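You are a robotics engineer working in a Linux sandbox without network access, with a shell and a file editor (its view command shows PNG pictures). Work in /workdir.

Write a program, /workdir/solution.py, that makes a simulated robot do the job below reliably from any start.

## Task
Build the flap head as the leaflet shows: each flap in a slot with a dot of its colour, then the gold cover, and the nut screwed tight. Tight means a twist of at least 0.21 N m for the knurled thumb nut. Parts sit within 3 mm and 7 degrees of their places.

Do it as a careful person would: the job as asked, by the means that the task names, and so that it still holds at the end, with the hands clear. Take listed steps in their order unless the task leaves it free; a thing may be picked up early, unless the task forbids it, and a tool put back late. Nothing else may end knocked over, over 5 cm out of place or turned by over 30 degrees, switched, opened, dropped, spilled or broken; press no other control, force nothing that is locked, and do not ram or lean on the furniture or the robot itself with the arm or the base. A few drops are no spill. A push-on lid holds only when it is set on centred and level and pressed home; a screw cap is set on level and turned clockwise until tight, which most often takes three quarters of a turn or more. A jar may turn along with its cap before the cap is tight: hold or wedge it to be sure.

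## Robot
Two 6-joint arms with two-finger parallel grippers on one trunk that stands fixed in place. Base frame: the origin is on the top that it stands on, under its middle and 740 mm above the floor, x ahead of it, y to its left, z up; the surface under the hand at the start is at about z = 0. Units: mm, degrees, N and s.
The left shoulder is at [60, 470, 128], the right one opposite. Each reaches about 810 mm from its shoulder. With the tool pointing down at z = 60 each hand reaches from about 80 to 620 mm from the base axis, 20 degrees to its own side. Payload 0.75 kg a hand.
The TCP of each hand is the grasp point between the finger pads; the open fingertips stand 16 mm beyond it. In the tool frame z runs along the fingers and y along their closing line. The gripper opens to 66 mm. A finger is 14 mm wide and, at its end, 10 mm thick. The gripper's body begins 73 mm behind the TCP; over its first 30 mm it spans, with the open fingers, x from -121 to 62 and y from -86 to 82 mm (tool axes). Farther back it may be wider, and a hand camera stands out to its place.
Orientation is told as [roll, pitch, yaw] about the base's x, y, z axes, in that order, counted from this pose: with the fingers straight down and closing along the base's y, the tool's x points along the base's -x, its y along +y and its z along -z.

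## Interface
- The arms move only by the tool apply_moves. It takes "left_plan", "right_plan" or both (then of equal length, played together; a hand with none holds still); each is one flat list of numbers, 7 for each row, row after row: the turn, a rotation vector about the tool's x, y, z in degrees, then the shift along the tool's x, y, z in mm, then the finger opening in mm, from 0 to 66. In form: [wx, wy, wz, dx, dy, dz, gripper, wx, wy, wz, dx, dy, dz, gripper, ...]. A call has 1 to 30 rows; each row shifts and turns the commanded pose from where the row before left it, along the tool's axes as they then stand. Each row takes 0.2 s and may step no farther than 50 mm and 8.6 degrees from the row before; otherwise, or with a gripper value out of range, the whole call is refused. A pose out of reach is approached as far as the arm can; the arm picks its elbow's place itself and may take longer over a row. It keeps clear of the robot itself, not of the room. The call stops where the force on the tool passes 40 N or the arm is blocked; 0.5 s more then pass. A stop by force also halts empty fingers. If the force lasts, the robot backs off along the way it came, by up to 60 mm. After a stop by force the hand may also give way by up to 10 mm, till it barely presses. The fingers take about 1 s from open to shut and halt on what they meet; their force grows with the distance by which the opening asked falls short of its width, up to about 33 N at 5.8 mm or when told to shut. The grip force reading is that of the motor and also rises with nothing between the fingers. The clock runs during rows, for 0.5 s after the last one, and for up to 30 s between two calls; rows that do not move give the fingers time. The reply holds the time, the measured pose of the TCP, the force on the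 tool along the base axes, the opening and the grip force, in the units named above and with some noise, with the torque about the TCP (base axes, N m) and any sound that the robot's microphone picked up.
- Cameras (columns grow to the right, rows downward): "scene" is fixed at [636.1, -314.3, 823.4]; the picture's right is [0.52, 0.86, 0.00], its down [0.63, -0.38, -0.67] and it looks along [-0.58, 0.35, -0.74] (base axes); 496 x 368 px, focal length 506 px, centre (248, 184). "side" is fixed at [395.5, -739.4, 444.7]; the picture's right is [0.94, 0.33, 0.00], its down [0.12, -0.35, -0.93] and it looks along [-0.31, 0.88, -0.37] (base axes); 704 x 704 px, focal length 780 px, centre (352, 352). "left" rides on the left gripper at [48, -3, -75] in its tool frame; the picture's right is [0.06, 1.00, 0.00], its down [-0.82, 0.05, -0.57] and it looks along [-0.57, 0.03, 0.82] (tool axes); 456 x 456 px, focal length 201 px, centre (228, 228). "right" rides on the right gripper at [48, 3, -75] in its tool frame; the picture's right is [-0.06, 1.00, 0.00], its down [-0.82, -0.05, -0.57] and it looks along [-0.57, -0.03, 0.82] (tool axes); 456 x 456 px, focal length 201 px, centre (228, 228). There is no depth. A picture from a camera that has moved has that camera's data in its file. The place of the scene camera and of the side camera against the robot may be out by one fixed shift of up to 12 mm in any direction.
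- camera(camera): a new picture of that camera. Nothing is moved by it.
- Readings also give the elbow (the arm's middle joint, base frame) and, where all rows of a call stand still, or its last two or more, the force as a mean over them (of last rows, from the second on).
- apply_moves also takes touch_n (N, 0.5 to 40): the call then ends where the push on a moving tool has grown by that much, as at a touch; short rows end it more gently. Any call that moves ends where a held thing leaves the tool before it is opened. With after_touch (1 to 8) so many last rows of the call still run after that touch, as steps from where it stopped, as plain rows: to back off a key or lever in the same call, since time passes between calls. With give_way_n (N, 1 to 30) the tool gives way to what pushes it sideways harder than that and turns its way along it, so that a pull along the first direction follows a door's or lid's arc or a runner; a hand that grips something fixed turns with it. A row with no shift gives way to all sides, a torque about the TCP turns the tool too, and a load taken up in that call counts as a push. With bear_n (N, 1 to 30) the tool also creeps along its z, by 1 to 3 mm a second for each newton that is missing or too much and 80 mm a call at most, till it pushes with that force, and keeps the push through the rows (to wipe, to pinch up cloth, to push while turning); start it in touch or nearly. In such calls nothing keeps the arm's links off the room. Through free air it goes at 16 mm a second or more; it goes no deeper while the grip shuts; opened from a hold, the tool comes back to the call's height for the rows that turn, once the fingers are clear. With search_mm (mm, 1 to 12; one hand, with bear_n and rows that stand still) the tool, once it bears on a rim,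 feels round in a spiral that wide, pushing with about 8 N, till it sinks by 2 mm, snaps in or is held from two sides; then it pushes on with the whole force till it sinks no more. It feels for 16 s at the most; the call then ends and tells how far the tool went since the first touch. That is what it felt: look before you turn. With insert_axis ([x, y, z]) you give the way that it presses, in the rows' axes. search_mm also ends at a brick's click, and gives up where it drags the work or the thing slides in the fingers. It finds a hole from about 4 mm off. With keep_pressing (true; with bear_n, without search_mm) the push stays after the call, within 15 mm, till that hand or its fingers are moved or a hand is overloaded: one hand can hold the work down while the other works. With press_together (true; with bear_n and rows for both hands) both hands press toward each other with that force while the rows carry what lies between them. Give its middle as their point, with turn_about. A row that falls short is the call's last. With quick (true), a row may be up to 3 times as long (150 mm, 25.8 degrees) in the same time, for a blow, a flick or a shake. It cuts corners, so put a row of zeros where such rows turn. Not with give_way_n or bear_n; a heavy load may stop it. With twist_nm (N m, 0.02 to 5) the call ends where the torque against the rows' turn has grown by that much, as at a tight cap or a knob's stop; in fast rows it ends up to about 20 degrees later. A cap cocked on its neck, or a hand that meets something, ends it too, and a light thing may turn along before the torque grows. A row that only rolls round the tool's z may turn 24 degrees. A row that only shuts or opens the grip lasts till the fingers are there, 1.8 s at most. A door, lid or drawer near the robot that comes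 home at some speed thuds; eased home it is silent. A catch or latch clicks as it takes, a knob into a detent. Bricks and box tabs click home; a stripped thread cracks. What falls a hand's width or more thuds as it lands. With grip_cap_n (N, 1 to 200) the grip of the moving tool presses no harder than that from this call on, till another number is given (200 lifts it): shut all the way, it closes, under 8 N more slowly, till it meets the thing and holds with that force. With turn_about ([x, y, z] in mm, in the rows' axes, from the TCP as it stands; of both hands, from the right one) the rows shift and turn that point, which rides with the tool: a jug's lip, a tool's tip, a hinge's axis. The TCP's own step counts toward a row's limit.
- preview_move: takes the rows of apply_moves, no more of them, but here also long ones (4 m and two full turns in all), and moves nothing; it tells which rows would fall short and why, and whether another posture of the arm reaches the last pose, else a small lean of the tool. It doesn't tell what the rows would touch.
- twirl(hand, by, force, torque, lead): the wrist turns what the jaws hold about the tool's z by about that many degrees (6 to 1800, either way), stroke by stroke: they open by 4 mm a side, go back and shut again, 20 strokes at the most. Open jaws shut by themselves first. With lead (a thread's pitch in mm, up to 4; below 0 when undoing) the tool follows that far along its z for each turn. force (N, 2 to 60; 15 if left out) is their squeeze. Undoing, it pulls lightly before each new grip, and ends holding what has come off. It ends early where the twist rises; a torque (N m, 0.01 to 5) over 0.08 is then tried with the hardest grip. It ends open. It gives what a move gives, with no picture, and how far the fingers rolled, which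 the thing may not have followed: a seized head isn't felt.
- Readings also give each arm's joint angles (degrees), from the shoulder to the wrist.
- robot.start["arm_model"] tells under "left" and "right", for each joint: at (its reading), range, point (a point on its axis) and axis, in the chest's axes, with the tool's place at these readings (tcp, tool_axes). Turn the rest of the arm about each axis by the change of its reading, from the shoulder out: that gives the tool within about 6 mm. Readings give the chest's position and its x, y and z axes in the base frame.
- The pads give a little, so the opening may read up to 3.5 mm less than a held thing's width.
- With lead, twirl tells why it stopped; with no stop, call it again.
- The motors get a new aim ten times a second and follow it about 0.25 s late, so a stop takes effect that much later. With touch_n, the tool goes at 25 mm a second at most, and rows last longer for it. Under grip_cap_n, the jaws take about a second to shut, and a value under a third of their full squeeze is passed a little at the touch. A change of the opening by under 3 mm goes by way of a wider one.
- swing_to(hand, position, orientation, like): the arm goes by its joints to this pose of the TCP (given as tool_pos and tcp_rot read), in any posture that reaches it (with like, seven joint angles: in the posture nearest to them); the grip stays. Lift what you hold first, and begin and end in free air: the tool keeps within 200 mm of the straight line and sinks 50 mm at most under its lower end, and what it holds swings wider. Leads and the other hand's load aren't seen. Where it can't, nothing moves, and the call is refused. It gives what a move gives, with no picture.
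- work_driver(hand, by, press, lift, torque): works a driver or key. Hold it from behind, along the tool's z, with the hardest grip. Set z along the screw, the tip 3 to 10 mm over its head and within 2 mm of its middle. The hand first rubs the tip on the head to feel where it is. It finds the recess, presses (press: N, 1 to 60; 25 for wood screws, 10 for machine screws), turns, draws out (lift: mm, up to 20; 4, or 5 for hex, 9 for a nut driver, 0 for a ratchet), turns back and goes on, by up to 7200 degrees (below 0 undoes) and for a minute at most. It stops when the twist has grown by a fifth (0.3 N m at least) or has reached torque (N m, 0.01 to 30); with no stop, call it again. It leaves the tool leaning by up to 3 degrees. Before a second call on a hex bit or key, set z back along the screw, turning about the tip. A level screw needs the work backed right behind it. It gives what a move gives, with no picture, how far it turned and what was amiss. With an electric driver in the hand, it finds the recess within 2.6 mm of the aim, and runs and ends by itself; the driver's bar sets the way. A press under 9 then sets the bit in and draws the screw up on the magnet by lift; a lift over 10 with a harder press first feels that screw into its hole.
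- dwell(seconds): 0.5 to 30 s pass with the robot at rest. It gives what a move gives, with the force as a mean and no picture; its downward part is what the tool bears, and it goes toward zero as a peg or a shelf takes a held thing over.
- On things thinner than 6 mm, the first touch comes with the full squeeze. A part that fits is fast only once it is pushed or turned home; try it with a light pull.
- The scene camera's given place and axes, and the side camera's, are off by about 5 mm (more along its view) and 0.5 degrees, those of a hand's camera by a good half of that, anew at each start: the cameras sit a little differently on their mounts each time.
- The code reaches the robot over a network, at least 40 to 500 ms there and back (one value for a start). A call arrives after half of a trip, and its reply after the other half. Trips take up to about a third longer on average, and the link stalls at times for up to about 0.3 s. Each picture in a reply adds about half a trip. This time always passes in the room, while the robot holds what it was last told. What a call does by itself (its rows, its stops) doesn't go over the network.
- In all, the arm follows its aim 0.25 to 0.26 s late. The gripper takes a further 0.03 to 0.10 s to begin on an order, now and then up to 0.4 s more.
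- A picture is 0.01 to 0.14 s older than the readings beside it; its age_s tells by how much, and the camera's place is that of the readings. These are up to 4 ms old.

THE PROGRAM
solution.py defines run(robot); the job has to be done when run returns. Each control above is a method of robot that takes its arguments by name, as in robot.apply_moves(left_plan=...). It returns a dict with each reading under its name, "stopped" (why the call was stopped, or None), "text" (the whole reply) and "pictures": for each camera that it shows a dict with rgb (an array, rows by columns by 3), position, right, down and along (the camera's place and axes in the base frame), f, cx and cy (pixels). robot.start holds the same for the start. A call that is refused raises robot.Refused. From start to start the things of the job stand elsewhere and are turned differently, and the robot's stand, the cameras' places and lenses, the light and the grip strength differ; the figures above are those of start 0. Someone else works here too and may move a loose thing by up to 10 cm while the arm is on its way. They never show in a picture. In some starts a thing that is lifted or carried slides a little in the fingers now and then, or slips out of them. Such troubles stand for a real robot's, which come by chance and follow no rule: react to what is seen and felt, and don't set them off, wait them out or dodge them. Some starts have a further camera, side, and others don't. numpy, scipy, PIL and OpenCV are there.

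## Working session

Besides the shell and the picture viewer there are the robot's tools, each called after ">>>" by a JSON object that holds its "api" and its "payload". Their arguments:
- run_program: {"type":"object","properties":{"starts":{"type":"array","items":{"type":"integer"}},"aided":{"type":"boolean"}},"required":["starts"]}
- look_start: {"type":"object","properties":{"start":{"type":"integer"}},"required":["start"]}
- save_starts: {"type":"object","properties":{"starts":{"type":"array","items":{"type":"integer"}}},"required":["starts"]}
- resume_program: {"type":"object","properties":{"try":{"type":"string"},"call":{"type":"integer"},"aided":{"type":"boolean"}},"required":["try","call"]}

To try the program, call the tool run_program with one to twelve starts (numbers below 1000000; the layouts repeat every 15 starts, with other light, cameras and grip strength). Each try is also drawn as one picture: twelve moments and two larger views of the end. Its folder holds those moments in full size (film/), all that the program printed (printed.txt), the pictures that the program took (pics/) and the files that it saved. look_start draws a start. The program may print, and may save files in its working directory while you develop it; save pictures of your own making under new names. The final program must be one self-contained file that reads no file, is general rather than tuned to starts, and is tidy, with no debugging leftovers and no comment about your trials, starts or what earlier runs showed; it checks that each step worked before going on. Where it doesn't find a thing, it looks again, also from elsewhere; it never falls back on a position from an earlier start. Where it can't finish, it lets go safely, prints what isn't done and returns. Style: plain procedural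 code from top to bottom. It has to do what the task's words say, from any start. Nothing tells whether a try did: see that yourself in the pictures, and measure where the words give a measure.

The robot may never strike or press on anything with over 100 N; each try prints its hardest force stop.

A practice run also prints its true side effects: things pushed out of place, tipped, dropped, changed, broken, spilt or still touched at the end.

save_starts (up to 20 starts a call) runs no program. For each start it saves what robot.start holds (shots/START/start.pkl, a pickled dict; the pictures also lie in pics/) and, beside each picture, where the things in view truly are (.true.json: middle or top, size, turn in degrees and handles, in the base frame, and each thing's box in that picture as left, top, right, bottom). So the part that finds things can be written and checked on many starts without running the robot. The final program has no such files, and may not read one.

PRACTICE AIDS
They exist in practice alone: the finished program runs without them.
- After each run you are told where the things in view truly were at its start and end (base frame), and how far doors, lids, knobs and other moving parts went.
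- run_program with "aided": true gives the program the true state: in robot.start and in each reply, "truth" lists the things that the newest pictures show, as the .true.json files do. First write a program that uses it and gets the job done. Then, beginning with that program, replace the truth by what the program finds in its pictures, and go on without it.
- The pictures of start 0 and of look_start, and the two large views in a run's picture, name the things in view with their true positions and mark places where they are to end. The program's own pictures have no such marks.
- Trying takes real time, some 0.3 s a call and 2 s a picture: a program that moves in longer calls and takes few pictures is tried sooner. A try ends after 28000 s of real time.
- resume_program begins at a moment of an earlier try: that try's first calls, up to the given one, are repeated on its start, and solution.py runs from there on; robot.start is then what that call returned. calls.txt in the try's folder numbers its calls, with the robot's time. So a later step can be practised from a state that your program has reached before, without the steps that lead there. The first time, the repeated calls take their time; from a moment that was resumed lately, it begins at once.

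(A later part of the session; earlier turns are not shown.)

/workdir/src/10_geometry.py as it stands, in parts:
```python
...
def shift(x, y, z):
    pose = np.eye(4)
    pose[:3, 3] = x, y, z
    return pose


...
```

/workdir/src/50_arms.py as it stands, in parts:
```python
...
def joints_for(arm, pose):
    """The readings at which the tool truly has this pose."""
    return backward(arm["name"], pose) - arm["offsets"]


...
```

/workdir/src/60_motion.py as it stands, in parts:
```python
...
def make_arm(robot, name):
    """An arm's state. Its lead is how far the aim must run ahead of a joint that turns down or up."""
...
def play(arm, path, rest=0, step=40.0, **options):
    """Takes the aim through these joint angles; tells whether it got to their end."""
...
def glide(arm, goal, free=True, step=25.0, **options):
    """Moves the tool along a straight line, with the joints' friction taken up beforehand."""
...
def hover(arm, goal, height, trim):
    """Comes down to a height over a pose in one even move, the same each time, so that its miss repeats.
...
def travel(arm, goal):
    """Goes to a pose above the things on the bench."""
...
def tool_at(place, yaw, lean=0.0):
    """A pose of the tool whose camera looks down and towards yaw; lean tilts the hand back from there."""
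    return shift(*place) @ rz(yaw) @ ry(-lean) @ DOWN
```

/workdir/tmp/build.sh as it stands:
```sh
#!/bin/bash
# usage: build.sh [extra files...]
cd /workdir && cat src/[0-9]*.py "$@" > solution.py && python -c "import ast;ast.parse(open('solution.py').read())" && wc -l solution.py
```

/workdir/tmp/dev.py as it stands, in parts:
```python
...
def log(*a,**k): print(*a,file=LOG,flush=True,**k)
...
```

```bash
cd /workdir && for s in 9 1; do grep -A60 "FETCH nut" runs/021_start$s/log.txt | grep -v -E "lower|pick|hover" | cut -c1-210 | sed 's/  */ /g; s/stopped in row [0-9]* ([a-z]* hand)//' | tail -22; done; tail -22 runs/021_start1/calls.txt | tr '\n' ';'
```

```text
 tight 14.805982918817065 0.057609543851418615 0.10154681786024947
 stroke True [108.9 67.15 108.35] 30.9 0.12234541652609668
 turned 154.45604553552047 0.1476244923493125 [108.78 67.86 108.13] None
 stroke True [108.26 65.2 110.29] 31.3 0.10303865737843872
 turned 154.47856991564464 0.15687934259513878 [110.03 65.52 109.83] None
 stroke True [108.9 66.39 108.59] 30.2 0.13500084023504663
 turned 154.28805673982708 0.1094677269740787 [109.62 66.58 106.78] None
 stroke True [108.33 64.28 109. ] 31.1 0.08191949972173848
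 turned 154.2047627991246 0.1669001603017632 [110.38 65. 106.88] None
 stroke True [108.09 65.28 109.93] 30.5 0.08148068752040928
 turned 153.7034523192983 0.13327647177975055 [109.52 66.15 109.73] None
 stroke True [107.87 63.46 110.53] 31.0 0.09962493921891928
 turned 153.7017833434293 0.1496088332134142 [109.27 66.68 109.11] None
 stroke True [109.89 69.89 109.2 ] 31.3 0.07480962779033995
 fix aim after: : the held thing left the tool; the commanded pose is now the measured one
 turned 124.08445240099033 0.07599710344724075 [131.6 63.12 110.41] None
 fix aim after: : the force on the tool passed its limit at 50 N (the readings are from after the stop); the commanded pose is now the measured one
 fix aim after: : the force on the tool passed its limit at 44 N (the readings are from after the stop); the commanded pose is now the measured one
 stroke False [146.38 90.28 104.48] 0.0 0.05556120214063511
 [view 105 t=995] sits 0.0 [0. 0. 0.] [0. 0. 0.] False
 [view 106 t=999] sits 0.69 [-0.13 -0.2 -0.47] [ 0. -0. -0.] True
 [view 107 t=999] sits 0.57 [-0.08 0.17 -0.19] [-0. 0. 0.] True
 land [ 0.97 -0.64 -6.19] [0.3, -1.1, 2.3] None
 stroke True [150.6 66.01 106.97] 30.9 0.1414661999199589
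 turned 154.21259340322004 0.13175870218710894 [152.31 66.39 105.96] None
 stroke True [150.61 65.52 110.36] 30.2 0.10150890976823539
 turned 154.5844489058824 0.12373575764032556 [153.11 65.46 108.45] None
 stroke True [150.98 66.61 111.09] 31.2 0.049384848171787905
 turned 154.312826532989 0.13945647468686342 [151.89 66.99 109.58] None
 stroke True [150.69 66.15 112.59] 30.0 0.06915786990129841
 turned 153.57222029199616 0.15998245467798763 [152.51 66.02 111.78] None
 stroke True [150.01 64.12 113.46] 31.1 0.08021966552567657
 turned 153.81806447286732 0.14762541482380853 [153.28 65.57 112.27] None
 stroke True [151. 67.21 110.08] 30.4 0.11128048045246482
 turned 153.1572631712708 0.1538075913761409 [151.41 67.5 108.67] None
 stroke True [151.27 67.92 110.1 ] 31.0 0.08899181141213076
 fix aim after: : the held thing left the tool; the commanded pose is now the measured one
 turned 97.658570399646 0.11735911802677779 [174.08 70.57 107.34] None
 fix aim after: : the force on the tool passed its limit at 56 N (the readings are from after the stop); the commanded pose is now the measured one
 fix aim after: : the force on the tool passed its limit at 42 N (the readings are from after the stop); the commanded pose is now the measured one
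 stroke False [170.95 97.21 101.83] 0.0 0.06090382367962729
 [view 114 t=1140] sits 0.0 [-0. 0. 0.] [-0. -0. -0.] False
 [view 115 t=1143] sits 0.69 [ 0.08 -0.14 -0.93] [ 0. 0. -0.] True
 [view 116 t=1143] sits 0.56 [-0.07 -0.04 -0.67] [0. 0. 0.] True
537 1095.0 s apply_moves;538 1096.4 s apply_moves;539 1097.8 s apply_moves;540 1099.2 s apply_moves;541 1100.6 s apply_moves;542 1110.7 s apply_moves;543 1119.1 s apply_moves;544 1124.4 s apply_moves;545 1125.5 s swing_to;546 1127.1 s apply_moves;547 1130.8 s apply_moves;548 1132.0 s swing_to;549 1133.8 s apply_moves;550 1135.3 s swing_to;551 1137.0 s apply_moves;552 1138.6 s apply_moves;553 1140.2 s apply_moves;554 1140.5 s camera;555 1142.7 s apply_moves;556 1143.0 s camera;557 1146.3 s camera;558 1152.8 s apply_moves;
```

```bash
cd /workdir && for s in 9 2 1; do python - <<EOF
import re
for l in open('runs/021_start$s/log.txt'):
    w=l.split()
    if not w: continue
    if w[0]=='SLOT': print();print(w[1],end=': ')
    if w[0]=='FETCH': break
    if w[0]=='hover': n=[float(x) for x in re.findall(r'-?\d+\.?\d*',l)];print('(%.1f %.1f %.1f)'%tuple(n),end='')
    if w[0]=='land': print('L',end='')
EOF
done | cut -c1-200
```

```text
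0: (0.0 0.7 14.4)(-0.4 1.2 5.9)(-0.5 -1.3 -0.5)(-0.8 -1.2 2.4)L(2.8 1.3 9.2)(-1.0 0.9 6.5)(-1.8 -1.9 -0.0)(2.2 -0.1 6.0)L(-1.1 0.5 9.1)(-0.4 -0.0 6.8)L
3: (1.5 -0.3 4.7)(1.2 -0.6 2.3)(-0.6 -0.5 5.5)(-1.2 0.7 9.4)L(0.8 0.1 6.0)(1.4 -0.1 5.5)(-0.3 0.4 5.5)(-0.6 -0.0 2.5)L
6: (0.9 1.3 12.5)(-0.9 -2.4 3.3)(-0.4 -0.0 5.4)L
1: (-0.8 1.4 7.7)(0.4 -0.3 -1.5)(1.2 -0.8 1.6)(-0.5 -0.5 8.3)L
4: (-0.4 -0.4 3.5)(0.7 0.5 5.4)(0.9 0.5 8.4)(0.6 -1.1 4.3)L(-1.1 0.9 7.7)(-0.5 -0.3 5.0)(-1.9 -0.7 3.0)(0.7 0.3 4.9)L(0.7 -0.7 1.1)(0.4 -0.3 3.7)(0.5 2.4 11.9)(-1.0 1.5 4.7)L(0.3 0.2 4.2)L(-2.6 -0.9 5
7: (0.7 -0.4 1.2)(-1.1 -0.5 9.7)(2.0 0.1 5.4)(-0.0 0.9 4.9)L
2: (0.4 1.2 6.2)(0.0 -2.9 0.8)(0.1 2.1 9.4)(0.1 0.1 3.2)L
5: (0.7 -0.6 -2.9)(0.5 -0.1 6.0)(0.6 0.9 11.8)(0.3 0.6 6.5)L
8: (0.1 -0.7 4.4)(-0.9 -0.3 5.9)(0.9 -0.6 2.6)(0.3 0.6 6.1)L
0: (0.7 -0.2 4.0)(0.4 0.5 5.5)(-0.4 -0.0 6.6)L
3: (-0.8 -1.2 1.8)(0.2 -0.0 5.0)L
6: (-0.3 0.9 7.0)(-1.4 1.3 3.3)(1.6 -1.2 5.4)(-0.9 -1.4 4.6)L
1: (-1.8 -0.4 4.5)(0.8 -0.5 5.0)(-0.3 1.8 5.3)(1.1 -1.0 2.0)L(1.1 -0.2 5.8)(-2.5 0.2 5.4)(-0.8 0.2 4.5)(1.0 -0.0 4.7)L
4: (1.1 1.0 5.1)(0.6 1.0 4.3)(-1.1 0.3 5.6)(-1.1 -1.4 4.4)L(0.6 0.4 5.2)(-2.0 0.8 5.7)(0.5 -0.0 4.1)(-0.7 -1.2 3.6)L(1.5 0.8 8.2)(-0.5 0.3 4.4)(0.4 1.6 4.4)(-0.3 -1.5 4.9)L(0.8 -0.1 4.2)(0.2 1.0 5.9)(
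7: (-0.2 0.3 6.5)L
2: (-1.5 -2.0 1.3)(1.5 2.0 13.7)(-1.0 -0.2 4.8)(0.1 1.2 6.8)L
5: (0.8 0.8 6.0)(0.2 0.1 6.3)L
8: (0.7 -1.3 1.8)(0.3 1.1 6.6)(0.4 -0.9 4.7)(0.2 0.9 5.8)L
0: (-1.1 0.7 10.3)(-0.3 -1.7 0.7)(0.5 1.7 13.2)(-0.1 0.7 4.7)L
3: (-0.3 -0.8 4.3)(-0.0 -0.0 3.3)L(0.2 0.1 5.3)L(-0.6 1.0 7.3)(-0.1 -0.9 1.5)(0.8 -0.4 5.2)(-0.3 0.2 3.4)L(-1.2 1.4 10.0)(1.1 0.2 5.5)(-0.4 0.7 5.4)(-0.1 0.2 7.3)L
6: (-0.3 0.0 6.6)L(-0.6 -0.2 5.9)(0.8 0.4 7.0)(-1.0 0.9 5.8)(0.9 -2.1 2.4)L(0.5 1.6 6.0)(-0.4 0.7 6.1)(-0.5 -0.1 4.8)(0.5 -1.7 1.5)L(0.5 0.8 8.5)(-0.9 -0.6 4.5)(-0.9 0.1 5.7)(2.0 0.4 4.9)L
1: (-1.3 -0.1 1.9)(-0.3 0.6 4.8)(0.3 0.0 3.7)L(0.8 -0.6 5.7)(0.5 0.4 5.3)(-0.2 -0.8 5.1)(-1.0 0.4 4.2)L(0.9 0.5 5.8)(-0.8 0.0 2.3)(0.8 0.6 10.4)(0.7 -0.6 2.5)L(-0.8 1.9 4.1)(-0.8 -1.4 0.9)(-0.1 -0.2 1
4: (-0.8 -1.0 3.1)(1.0 -0.1 7.3)(0.8 -0.3 4.5)(-0.3 0.4 5.9)L(0.9 -0.6 5.7)(0.2 1.1 8.1)(-1.5 -0.5 -0.9)(-0.0 -0.1 5.5)L(-0.2 1.5 9.4)(-0.2 0.4 4.2)(0.1 -1.4 3.2)(0.1 0.4 5.2)L(-0.3 0.3 2.8)L
7: (0.2 -1.2 4.2)(-0.6 0.5 5.5)(0.2 0.5 4.0)(0.4 0.1 5.6)L
2: (0.4 0.2 -0.8)L(-0.3 -1.9 -3.1)(0.3 0.1 9.6)L(-0.8 1.1 9.5)(0.3 -1.7 3.7)(0.6 1.4 9.4)(0.9 -0.4 1.3)L(-1.0 -0.8 0.3)(-0.8 -0.4 2.0)(-0.1 0.3 7.0)L
5: (0.5 -0.6 4.5)(-0.3 0.6 9.5)(-0.4 1.1 6.5)(0.7 -1.1 2.0)L
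8: (-0.1 -0.3 4.0)L
```

```bash
cd /workdir/tmp && cat > x1.py <<'EOF'


def run(robot):
    arm=make_arm(robot,'right');arm['parked']=False
    for place,yaw in (((140,98,150),220),((125,0,150),60)):
        goal=tool_at(place,yaw,12)
        travel(arm,shift(0,0,30)@goal)
        end=joints_for(arm,goal);top=joints_for(arm,shift(0,0,18)@goal)
        log('POSE',end,'travel',end-top,'lead',arm['lead'])
        def rep(tag): log(tag,arm['joints']-end,arm['pose'][:3,3]-goal[:3,3])
        for k in range(4):
            hover(arm,goal,0,np.zeros(6));rep('same')
        for t in (-.3,-.2,-.1,.1,.2,.3):
            hover(arm,goal,0,np.array([1,1,1,1,1,1.])*t);rep('trim %.1f'%t)
        # staircase
        hover(arm,goal,0,np.zeros(6));a=arm['aim'].copy();j0=arm['joints'].copy();way=np.sign(end-top)
        for k in range(1,11):
            play(arm,[a+way*0.1*k],rest=1);log('stair',k,(arm['joints']-j0)*way)
        # dither
        for t in (0,0,0,.2,.2,-.2,-.2):
            glide(arm,shift(0,0,10)@goal)
            c=end+arm['lead'].mean(0)*0+t;amp=np.array([.6,1.1,1.1,.5,.6,.7])
            play(arm,[c+amp*(-1)**(k//2)*(1-k/26) for k in range(26)]+[c],rest=1);log('dither',t,arm['joints']-c)
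EOF
./build.sh tmp/dev.py tmp/x1.py
```

```text
1640 solution.py
```

>>> {"api": "run_program", "payload": {"starts": [9]}}

```text
start 9: the program ran to its end; ended at 194 s after 73 calls; force stops 0; side effects: none; picture: runs/022_start9/film.png
truly, at the start (base frame, mm): red abrasive flap middle [91.0, -163.0, 26.0], turned 159.0 degrees; green abrasive flap middle [135.0, -229.0, 26.0], turned 159.0 degrees; blue abrasive flap middle [32.0, -140.0, 26.0], turned 159.0 degrees; red abrasive flap middle [168.0, -143.0, 26.0], turned 159.0 degrees; green abrasive flap middle [108.0, -120.0, 26.0], turned 159.0 degrees; blue abrasive flap middle [75.0, -206.0, 26.0], turned 159.0 degrees; red abrasive flap middle [15.0, -183.0, 26.0], turned 159.0 degrees; green abrasive flap middle [48.0, -97.0, 26.0], turned 159.0 degrees; blue abrasive flap middle [151.0, -186.0, 26.0], turned 159.0 degrees; gold cover disc middle [106.0, 297.0, 5.0], turned 73.0 degrees; knurled thumb nut middle [68.0, 224.0, 8.0], turned 120.0 degrees; new element middle [165.0, -580.0, 15.0], turned 90.0 degrees; sample clevis pin middle [105.0, 680.0, 38.0], turned 110.0 degrees
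truly, at the end (base frame, mm): red abrasive flap middle [91.0, -163.0, 26.0], turned 159.0 degrees; green abrasive flap middle [135.0, -229.0, 26.0], turned 159.0 degrees; blue abrasive flap middle [32.0, -140.0, 26.0], turned 159.0 degrees; red abrasive flap middle [168.0, -143.0, 26.0], turned 159.0 degrees; green abrasive flap middle [108.0, -120.0, 26.0], turned 159.0 degrees; blue abrasive flap middle [75.0, -206.0, 26.0], turned 159.0 degrees; red abrasive flap middle [15.0, -183.0, 26.0], turned 159.0 degrees; green abrasive flap middle [48.0, -97.0, 26.0], turned 159.0 degrees; blue abrasive flap middle [151.0, -186.0, 26.0], turned 159.0 degrees; gold cover disc middle [106.0, 297.0, 5.0], turned 73.0 degrees; knurled thumb nut middle [68.0, 224.0, 8.0], turned 120.0 degrees; cream flap holder middle [92.0, -163.0, 8.0], turned 69.0 degrees; leaflet middle [-202.0, 154.0, 133.0], turned 98.0 degrees; sample clevis pin middle [105.0, 680.0, 38.0], turned 110.0 degrees
```

```bash
cd /workdir && cat runs/022_start9/log.txt | sed 's/  */ /g'
```

```text
 fix aim after: None
POSE [ 79.35 59.01 11.23 8.65 118.82 -137.07] travel [ 0. 1.49 0. -0.13 -1.48 -0.26] lead [[-0.37 -0.94 -1.2 0.04 0.19 -0.02]
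 [ 0.06 0.32 0.1 0.32 0.89 0.48]]
same [-0.18 0.67 0.67 -0.13 -0.02 0.21] [ -4.6 -35.62 -21.82]
same [-0.25 -2.39 7.46 -0.25 -3.15 -0.4 ] [ -4.7 -37.75 -24.9 ]
same [-0.21 0.92 0.6 0.03 0.09 0.22] [ -4.77 -35.87 -23.69]
same [-0.26 -0.4 3.79 -0.13 -1.41 -0.31] [ -4.39 -36.56 -26.19]
trim -0.3 [-0.41 -0.24 2.7 -0.32 -1.34 0.08] [ -1.97 -35.11 -23. ]
trim -0.2 [-0.26 -0.65 3.46 -0.36 -1.4 -0.22] [ -3.5 -36.08 -22.51]
trim -0.1 [-0.17 -1.47 6.98 -0.27 -3.57 -0.19] [ -5.08 -35.33 -31.61]
trim 0.1 [ 0.07 -0.43 4.17 -0.23 -1.52 -0.1 ] [ -7.19 -36.54 -27.72]
trim 0.2 [ 0.02 -2.41 9.08 -0.05 -4.2 -0.33] [ -8.01 -37.13 -32.32]
trim 0.3 [ 0.32 -0.41 5.97 -0.14 -2.52 -0.13] [-10.11 -36.33 -36.31]
stair 1 [-0. -0.89 0. 0.19 2.23 0.38]
stair 2 [-0. -1.79 0. 0.31 3.36 0.61]
stair 3 [-0. -1.89 0. 0.82 3.37 0.99]
stair 4 [-0. -2.28 0. 0.89 4.19 1.09]
stair 5 [-0. -2.33 0. 0.88 4.28 1.09]
stair 6 [-0. -2.29 0. 0.9 4.79 1.19]
stair 7 [-0. -2.27 0. 0.91 5.02 1.29]
stair 8 [-0. -2.85 0. 1. 5.63 1.5 ]
stair 9 [-0. -2.95 0. 1.38 5.72 1.49]
stair 10 [-0. -3.36 0. 1.42 6.68 1.43]
dither 0 [-0.32 -6.6 12.1 -0.26 -4.88 -0.9 ]
dither 0 [-0.4 -5.54 11.87 -0.14 -4.91 -0.78]
dither 0 [-0.43 -6.52 12.36 -0.24 -5.32 -0.92]
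dither 0.2 [-0.35 -5.42 12.34 -0.22 -5.54 -0.31]
dither 0.2 [-0.4 -4.5 8.07 -0.15 -2.94 -0.48]
dither -0.2 [-0.3 -4.78 8.38 -0.15 -3.02 -0.41]
dither -0.2 [-0.37 -5.24 9.55 -0.25 -3.94 -0.61]
POSE [84.18 16.26 84.09 -5.24 68.76 25.62] travel [ 0. 0.54 2.68 -0.1 -3.21 0.31] lead [[-0.58 2.52 -6. -0.24 1.82 -0.29]
 [ 0.7 5.12 -3.4 0.03 4.27 0.24]]
same [ 0.3 3.63 -2.82 0.13 2.72 0.12] [ -2.19 4.29 -15.6 ]
same [ 0.29 3.37 -2.69 0.37 2.82 0.22] [ -3. 3.39 -14.29]
same [ 0.16 3.47 -2.43 0.03 2.35 0.19] [ -0.78 3.63 -16.28]
same [ 0.2 3.58 -2.6 0.21 2.44 0.08] [ -1.71 4.18 -16.39]
trim -0.3 [-0.09 3.33 -3.13 -0.22 2.38 -0.18] [ 2.41 6.25 -11.09]
trim -0.2 [ 0.14 3.38 -2.93 -0.18 2.33 -0. ] [ 0.21 5.8 -12.71]
trim -0.1 [ 0.24 3.43 -2.66 -0.14 2.29 0.2 ] [ -0.79 4.87 -14.6 ]
trim 0.1 [ 0.3 3.69 -2.22 0.23 2.31 0.33] [ -2.69 3.06 -19.29]
trim 0.2 [ 0.27 4.06 -2.6 0.33 2.62 0.3 ] [ -2.71 3.69 -20.49]
trim 0.3 [ 0.64 4.03 -2.28 0.33 2.63 0.73] [ -5.88 2.61 -21.99]
stair 1 [-0. 0.03 0.08 -0.01 0.1 -0. ]
stair 2 [ 0. 0.05 0.31 -0.02 0.3 0.01]
stair 3 [0. 0.35 0.29 0.29 0.36 0.48]
stair 4 [0. 0.39 0.51 0.27 0.69 0.49]
stair 5 [0. 0.35 0.76 0.26 0.92 0.5 ]
stair 6 [0. 0.65 0.76 0.49 0.68 0.89]
stair 7 [-0. 0.66 0.79 0.51 0.78 0.89]
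stair 8 [0. 0.76 1.09 0.51 1.18 0.91]
stair 9 [0. 0.73 1.33 0.56 1.35 0.93]
stair 10 [0. 0.78 1.59 1.07 1.49 0.99]
dither 0 [-0.38 -0.85 1.31 0.35 0.21 0.2 ]
dither 0 [-0.23 -1.06 1.57 0.38 0.28 0.22]
dither 0 [-0.33 -0.79 1.14 0.43 0.53 0.01]
dither 0.2 [-0.41 -1.01 1.32 0.25 0.23 0.12]
dither 0.2 [-0.36 -0.78 1.33 0.25 0.4 0.11]
dither -0.2 [-0.48 -0.98 1.36 0.05 0.31 0.12]
dither -0.2 [-0.36 -1.05 1.59 -0.05 0.21 0.21]
```

```bash
cd /workdir/tmp; cat > tl.py <<'EOF'
import glob,re,sys,numpy as np
np.set_printoptions(precision=1,suppress=True,linewidth=170)
def nums(s): return [float(x) for x in re.findall(r'-?\d+\.?\d*(?:e-?\d+)?',s)]
ok=[];bad=[]
for f in sorted(glob.glob(f'/workdir/runs/{sys.argv[1]}_*/log.txt')):
    slot=None
    for l in open(f):
        l=re.sub(r' *\[view \d+ t=\d+\]','',l).strip();w=l.split()
        if not w: continue
        if w[0]=='SLOT': slot=int(w[1])
        if w[0]=='FETCH': slot=None
        if slot is None: continue
        a=np.radians(40*slot+(180 if int(f.split('start')[1].split('/')[0])%15==7 else 0))
        rot=lambda m:np.array([m[0]*np.cos(a)+m[1]*np.sin(a),-m[0]*np.sin(a)+m[1]*np.cos(a),m[2]])
        n=nums(l)
        if w[0]=='hover': low=[];hov=np.array(n[:3])
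        if w[0]=='lower': low.append(n)
        if w[0]=='land':
            m=np.array(n[:3]);path=np.array([hov+0]+[hov+x[1:4] for x in low]);path+=m-path[-1]
            k=np.argmin(np.abs(path[:,2]))
            if m[2]<-3: ok.append(rot(path[k]))
            else: bad.append([*rot(m),low[-1][4]-low[0][4]]);pend=len(bad)-1
        if w[0]=='rim': bad[-1]=bad[-1]+list(rot(np.array(n[3:6]))[:2])
print('OK',len(ok),' '.join(str(o[:2]) for o in ok))
print('BAD',len(bad),' '.join(str(np.array(b)) for b in bad))
EOF
python tl.py 021
```

```text
OK 26 [-0.1 -0.7] [-0.5  0. ] [-1.5  1.5] [ 0.1 -0.4] [-0.3  0.4] [-0.2  0.5] [0.  0.2] [ 0.2 -0.1] [-0.4  0.3] [ 0.3 -0.4] [ 1.1 -2. ] [ 1.5 -0.1] [-0.4 -0.9] [-0.5 -0.7] [0.4 0.1] [-0.6 -1. ] [-0.5  0.1] [0.1 0.3] [-0.1  0. ] [-0.3 -0.2] [-0.4  0.7] [0.3 0.4] [-1.  -0.1] [ 0.2 -0.1] [0.9 1.2] [-0.6  0.8]
BAD 29 [ 0.7 -0.2 -0.8  2.6  1.   0. ] [ 0.6 -0.  -0.1  6.9  1.4  0. ] [ 1.9  0.3  0.5  5.2  2.7 -0. ] [ 0.1 -0.7  2.1  1.6  0.7 -1.9] [ 0.4  1.2 -2.1  0.8 -1.   0.2] [ 1.7  1.3  1.4  0.   2.8 -0.1] [ 0.7 -0.2 -1.   1.   0.4  0.5] [ 0.2  0.8  0.9 -1.   0.7  1.3] [ 1.  -0.1 -2.   3.3 -0.5  0.3] [-0.3  0.8  9.9 -0.6] [1.2 0.6 5.6 0.5] [ 1.  -1.3  1.8  3.3  2.4 -2. ] [ 0.6 -0.4 -0.5  0.   1.1 -1. ] [ 1.1  0.4 -1.3  9.3  1.6 -0. ] [ 0.5 -0.3 -0.8  0.   0.7  0.1] [ 0.8 -0.1 -0.   2.2  1.2  0.2] [ 1.1 -0.1 -0.1  5.   1.6  0.1] [ 0.2  1.2 -3.  -1.2] [ 0.4 -0.8  1.7  0.   0.3 -0.5] [1.1 1.2 1.  7.  0.5 2.5] [ 1.2 -0.2 -1.   0.9 -0.   1.2] [1.3 1.  1.3 6.4 0.2 2.6] [-0.3 -0.4  2.4  0.  -0.3 -0.5] [2.4 1.2 2.7 0.2 2.  1.5] [ 1.5  0.  -0.7 -1.   1.9  0. ] [-0.6  0.7  4.1  0.   1.1  0.5] [ 0.1 -1.3 -2.2  2.4 -0.1 -1.3] [ 2.7 -1.6  4.5  0. ] [-0.5 -0.8  1.6 -1.5  0.6 -1.2]
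```

```bash
cd /workdir; ls; ls src tmp | head -80; wc -l src/*.py; cat tmp/build.sh tmp/dev.py tmp/ed.py tmp/r.py
```

```text
pics
runs
shots
solution.py
src
start0
tmp
src:
10_geometry.py
20_models.py
30_vision.py
40_finding.py
50_arms.py
60_motion.py
70_survey.py
75_handling.py
80_flaps.py
85_cover_nut.py
90_run.py

tmp:
build.sh
c1.py
c5.py
c6.py
c7.py
cal.py
cal2.pkl
cal2.py
cal3.pkl
cal3.py
calviews.pkl
dev.py
e.py
ed.py
f1.py
f2.py
g1.py
g2.py
h1.py
h2.py
hubviews.pkl
k1.py
k2.py
k3.py
k4.py
k5.py
k6.py
lib.py
m.py
m2.py
m3.py
obs.pkl
old_80_flaps.py
p1.py
r.py
r.sh
scenes.png
show.py
sides.png
t.py
t1.py
t2.py
th.py
tl.py
u.py
v1.py
v2.py
v3.py
v4.py
x1.py
x2.py
x3.py
x4.py
x5.py
x6.py
x7.py
xlib.py
z.png
z1.png
   82 src/10_geometry.py
  150 src/20_models.py
  162 src/30_vision.py
  273 src/40_finding.py
   87 src/50_arms.py
  242 src/60_motion.py
   83 src/70_survey.py
  278 src/75_handling.py
   81 src/80_flaps.py
  117 src/85_cover_nut.py
   28 src/90_run.py
 1583 total
#!/bin/bash
# usage: build.sh [extra files...]
cd /workdir && cat src/[0-9]*.py "$@" > solution.py && python -c "import ast;ast.parse(open('solution.py').read())" && wc -l solution.py


import pickle
np.set_printoptions(precision=2,suppress=True,linewidth=170)
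VIEWS=[]
LOG=open('log.txt','w')
def log(*a,**k): print(*a,file=LOG,flush=True,**k)
_look=look
def look(arm):
    v=_look(arm)
    VIEWS.append({'rgb':v['rgb'].clip(0,255).astype(np.uint8),**{k:v[k] for k in ('camera','f','centre','fingers','hidden_by')},'tool':arm['pose'],'hub':arm['hub'],'gap':arm['gap'],'name':arm['name'],'joints':arm['joints'],'fits':[],'clock':arm['reply']['clock']})
    v['n']=len(VIEWS)-1
    log('      [view %d t=%.0f]'%(v['n'],arm['reply']['clock']),end='')
    return v
_see_held=see_held
def see_held(arm,view,part,held):
    r=_see_held(arm,view,part,held)
    VIEWS[view['n']]['fits'].append(('held',None if r is None else arm['pose']@r,part['outline'],part['solids']))
    return r
_fit_hub=fit_hub
def fit_hub(job,view,guess,*a):
    r=_fit_hub(job,view,guess,*a)
    VIEWS[view['n']]['fits'].append(('hub',r[0],list(job['filled']),job['covered']))
    return r
_see_again=see_again
def see_again(view,thing):
    r=_see_again(view,thing)
    VIEWS[view['n']]['fits'].append(('again',thing['pose'],thing['part']['outline'],thing['part']['solids']))
    return r
def dump(): pickle.dump(VIEWS,open('views.pkl','wb'))
_run=run
def run(robot):
    try: _run(robot)
    finally: dump()
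def edit(p,*pairs):
    p='/workdir/src/'+p
    s=open(p).read()
    for a,b in pairs:
        if isinstance(a,tuple):
            i=s.index(a[0]);j=s.index(a[1],i) if a[1] else len(s); s=s[:i]+b+s[j:]
        else:
            assert a in s,(p,a); s=s.replace(a,b)
    open(p,'w').write(s)
import sys,glob,re
def nums(s): return [float(x) for x in re.findall(r'-?\d+\.?\d*(?:e-?\d+)?',s)]
for f in sorted(glob.glob(f'/workdir/runs/{sys.argv[1]}_*/log.txt')):
    out=[];cur=None;grip=None;plain=0
    def flush():
        global cur,plain
        if cur is None: return
        head,toks=cur
        if all(t in('L','H','i','ok','v','-') for t in toks) and toks.count('L')<=3 and toks.count('H')<=2: plain+=1
        else: out.append(head+' '+' '.join(toks).replace('v v','vv').replace('v v','vv').replace(', ',','))
    cur=('start',[])
    for l in open(f):
        v=re.findall(r'\[view (\d+)',l);v='#'+v[-1] if v else '';l=re.sub(r' *\[view \d+ t=\d+\]','',l).strip();w=l.split();T=cur[1]
        if not w: continue
        n=nums(l)
        if w[0] in('SLOT','FETCH'): flush();cur=(f'{w[0][0]}{w[1]} c={l.split("cost")[1].split()[0]}:',[])
        elif w[0]=='pick':
            if n[0]<0.66: T.append(f'p{n[0]}{v}')
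        elif w[0]=='gap': grip=n[1]
        elif w[0]=='held':
            if 'None' in l: T.append(f'HELDFAIL{v} gap{n[-1]}')
            elif max(map(abs,n[:3]))>4 or max(map(abs,n[3:6]))>3: T.append(f'slid{v}{n[:6]}')
        elif w[0]=='hub':
            if n[0]<0.7: T.append(f'h{n[0]}{v}')
            if len(n)>12 and (max(map(abs,n[7:10]))>4 or max(map(abs,n[10:13]))>3): T.append(f'slid{v}{n[7:13]}')
        elif w[0]=='land': T.append('L')
        elif w[0] in('short','lower'): pass
        elif w[0]=='hover': T.append('v')
        elif w[0]=='rim': T.append(f'rim{v}{n[:3]}')
        elif w[0]=='in':
            T.append('INFAIL'+v if 'None' in l else 'i' if n[2]<-1.5 and max(map(abs,n[3:6]))<4 else f'in{v}{n}')
        elif w[0]=='home': T.append('H' if n[2]<3 else f'H{n[2]}')
        elif w[0]=='sits': T.append('ok' if n[0]>0.55 and abs(n[3])<2.5 and abs(n[1])+abs(n[2])<2.5 and 'True' in l else f'sits{v}{n[:4]}{w[-1]}')
        elif w[0]=='seek':
            if l.endswith('[]'): T.append('-')
            elif 'lying' in l or 'on its' in l: T.append('ODD'+v)
        elif w[0] in('stroke','turned','bearings'): pass
        elif w[0]=='tight':
            if n[1]<0.33: T.append(f'TIGHT{n[1]:.2f}')
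        elif l.startswith('fix aim'):
            s=l[15:]
            if s!='None' and 'twist' not in s and 'torque' not in s: T.append('['+re.sub(r'stopped in row \d+ \(\w+ hand\): ','',s)[:28]+']')
        else: T.append('|'+l[:90]+v)
    flush()
    print('==',f.split('/')[-2],'grip',grip,'plain',plain)
    for o in out: print('  ',o[:int(sys.argv[2]) if len(sys.argv)>2 else 330])
```

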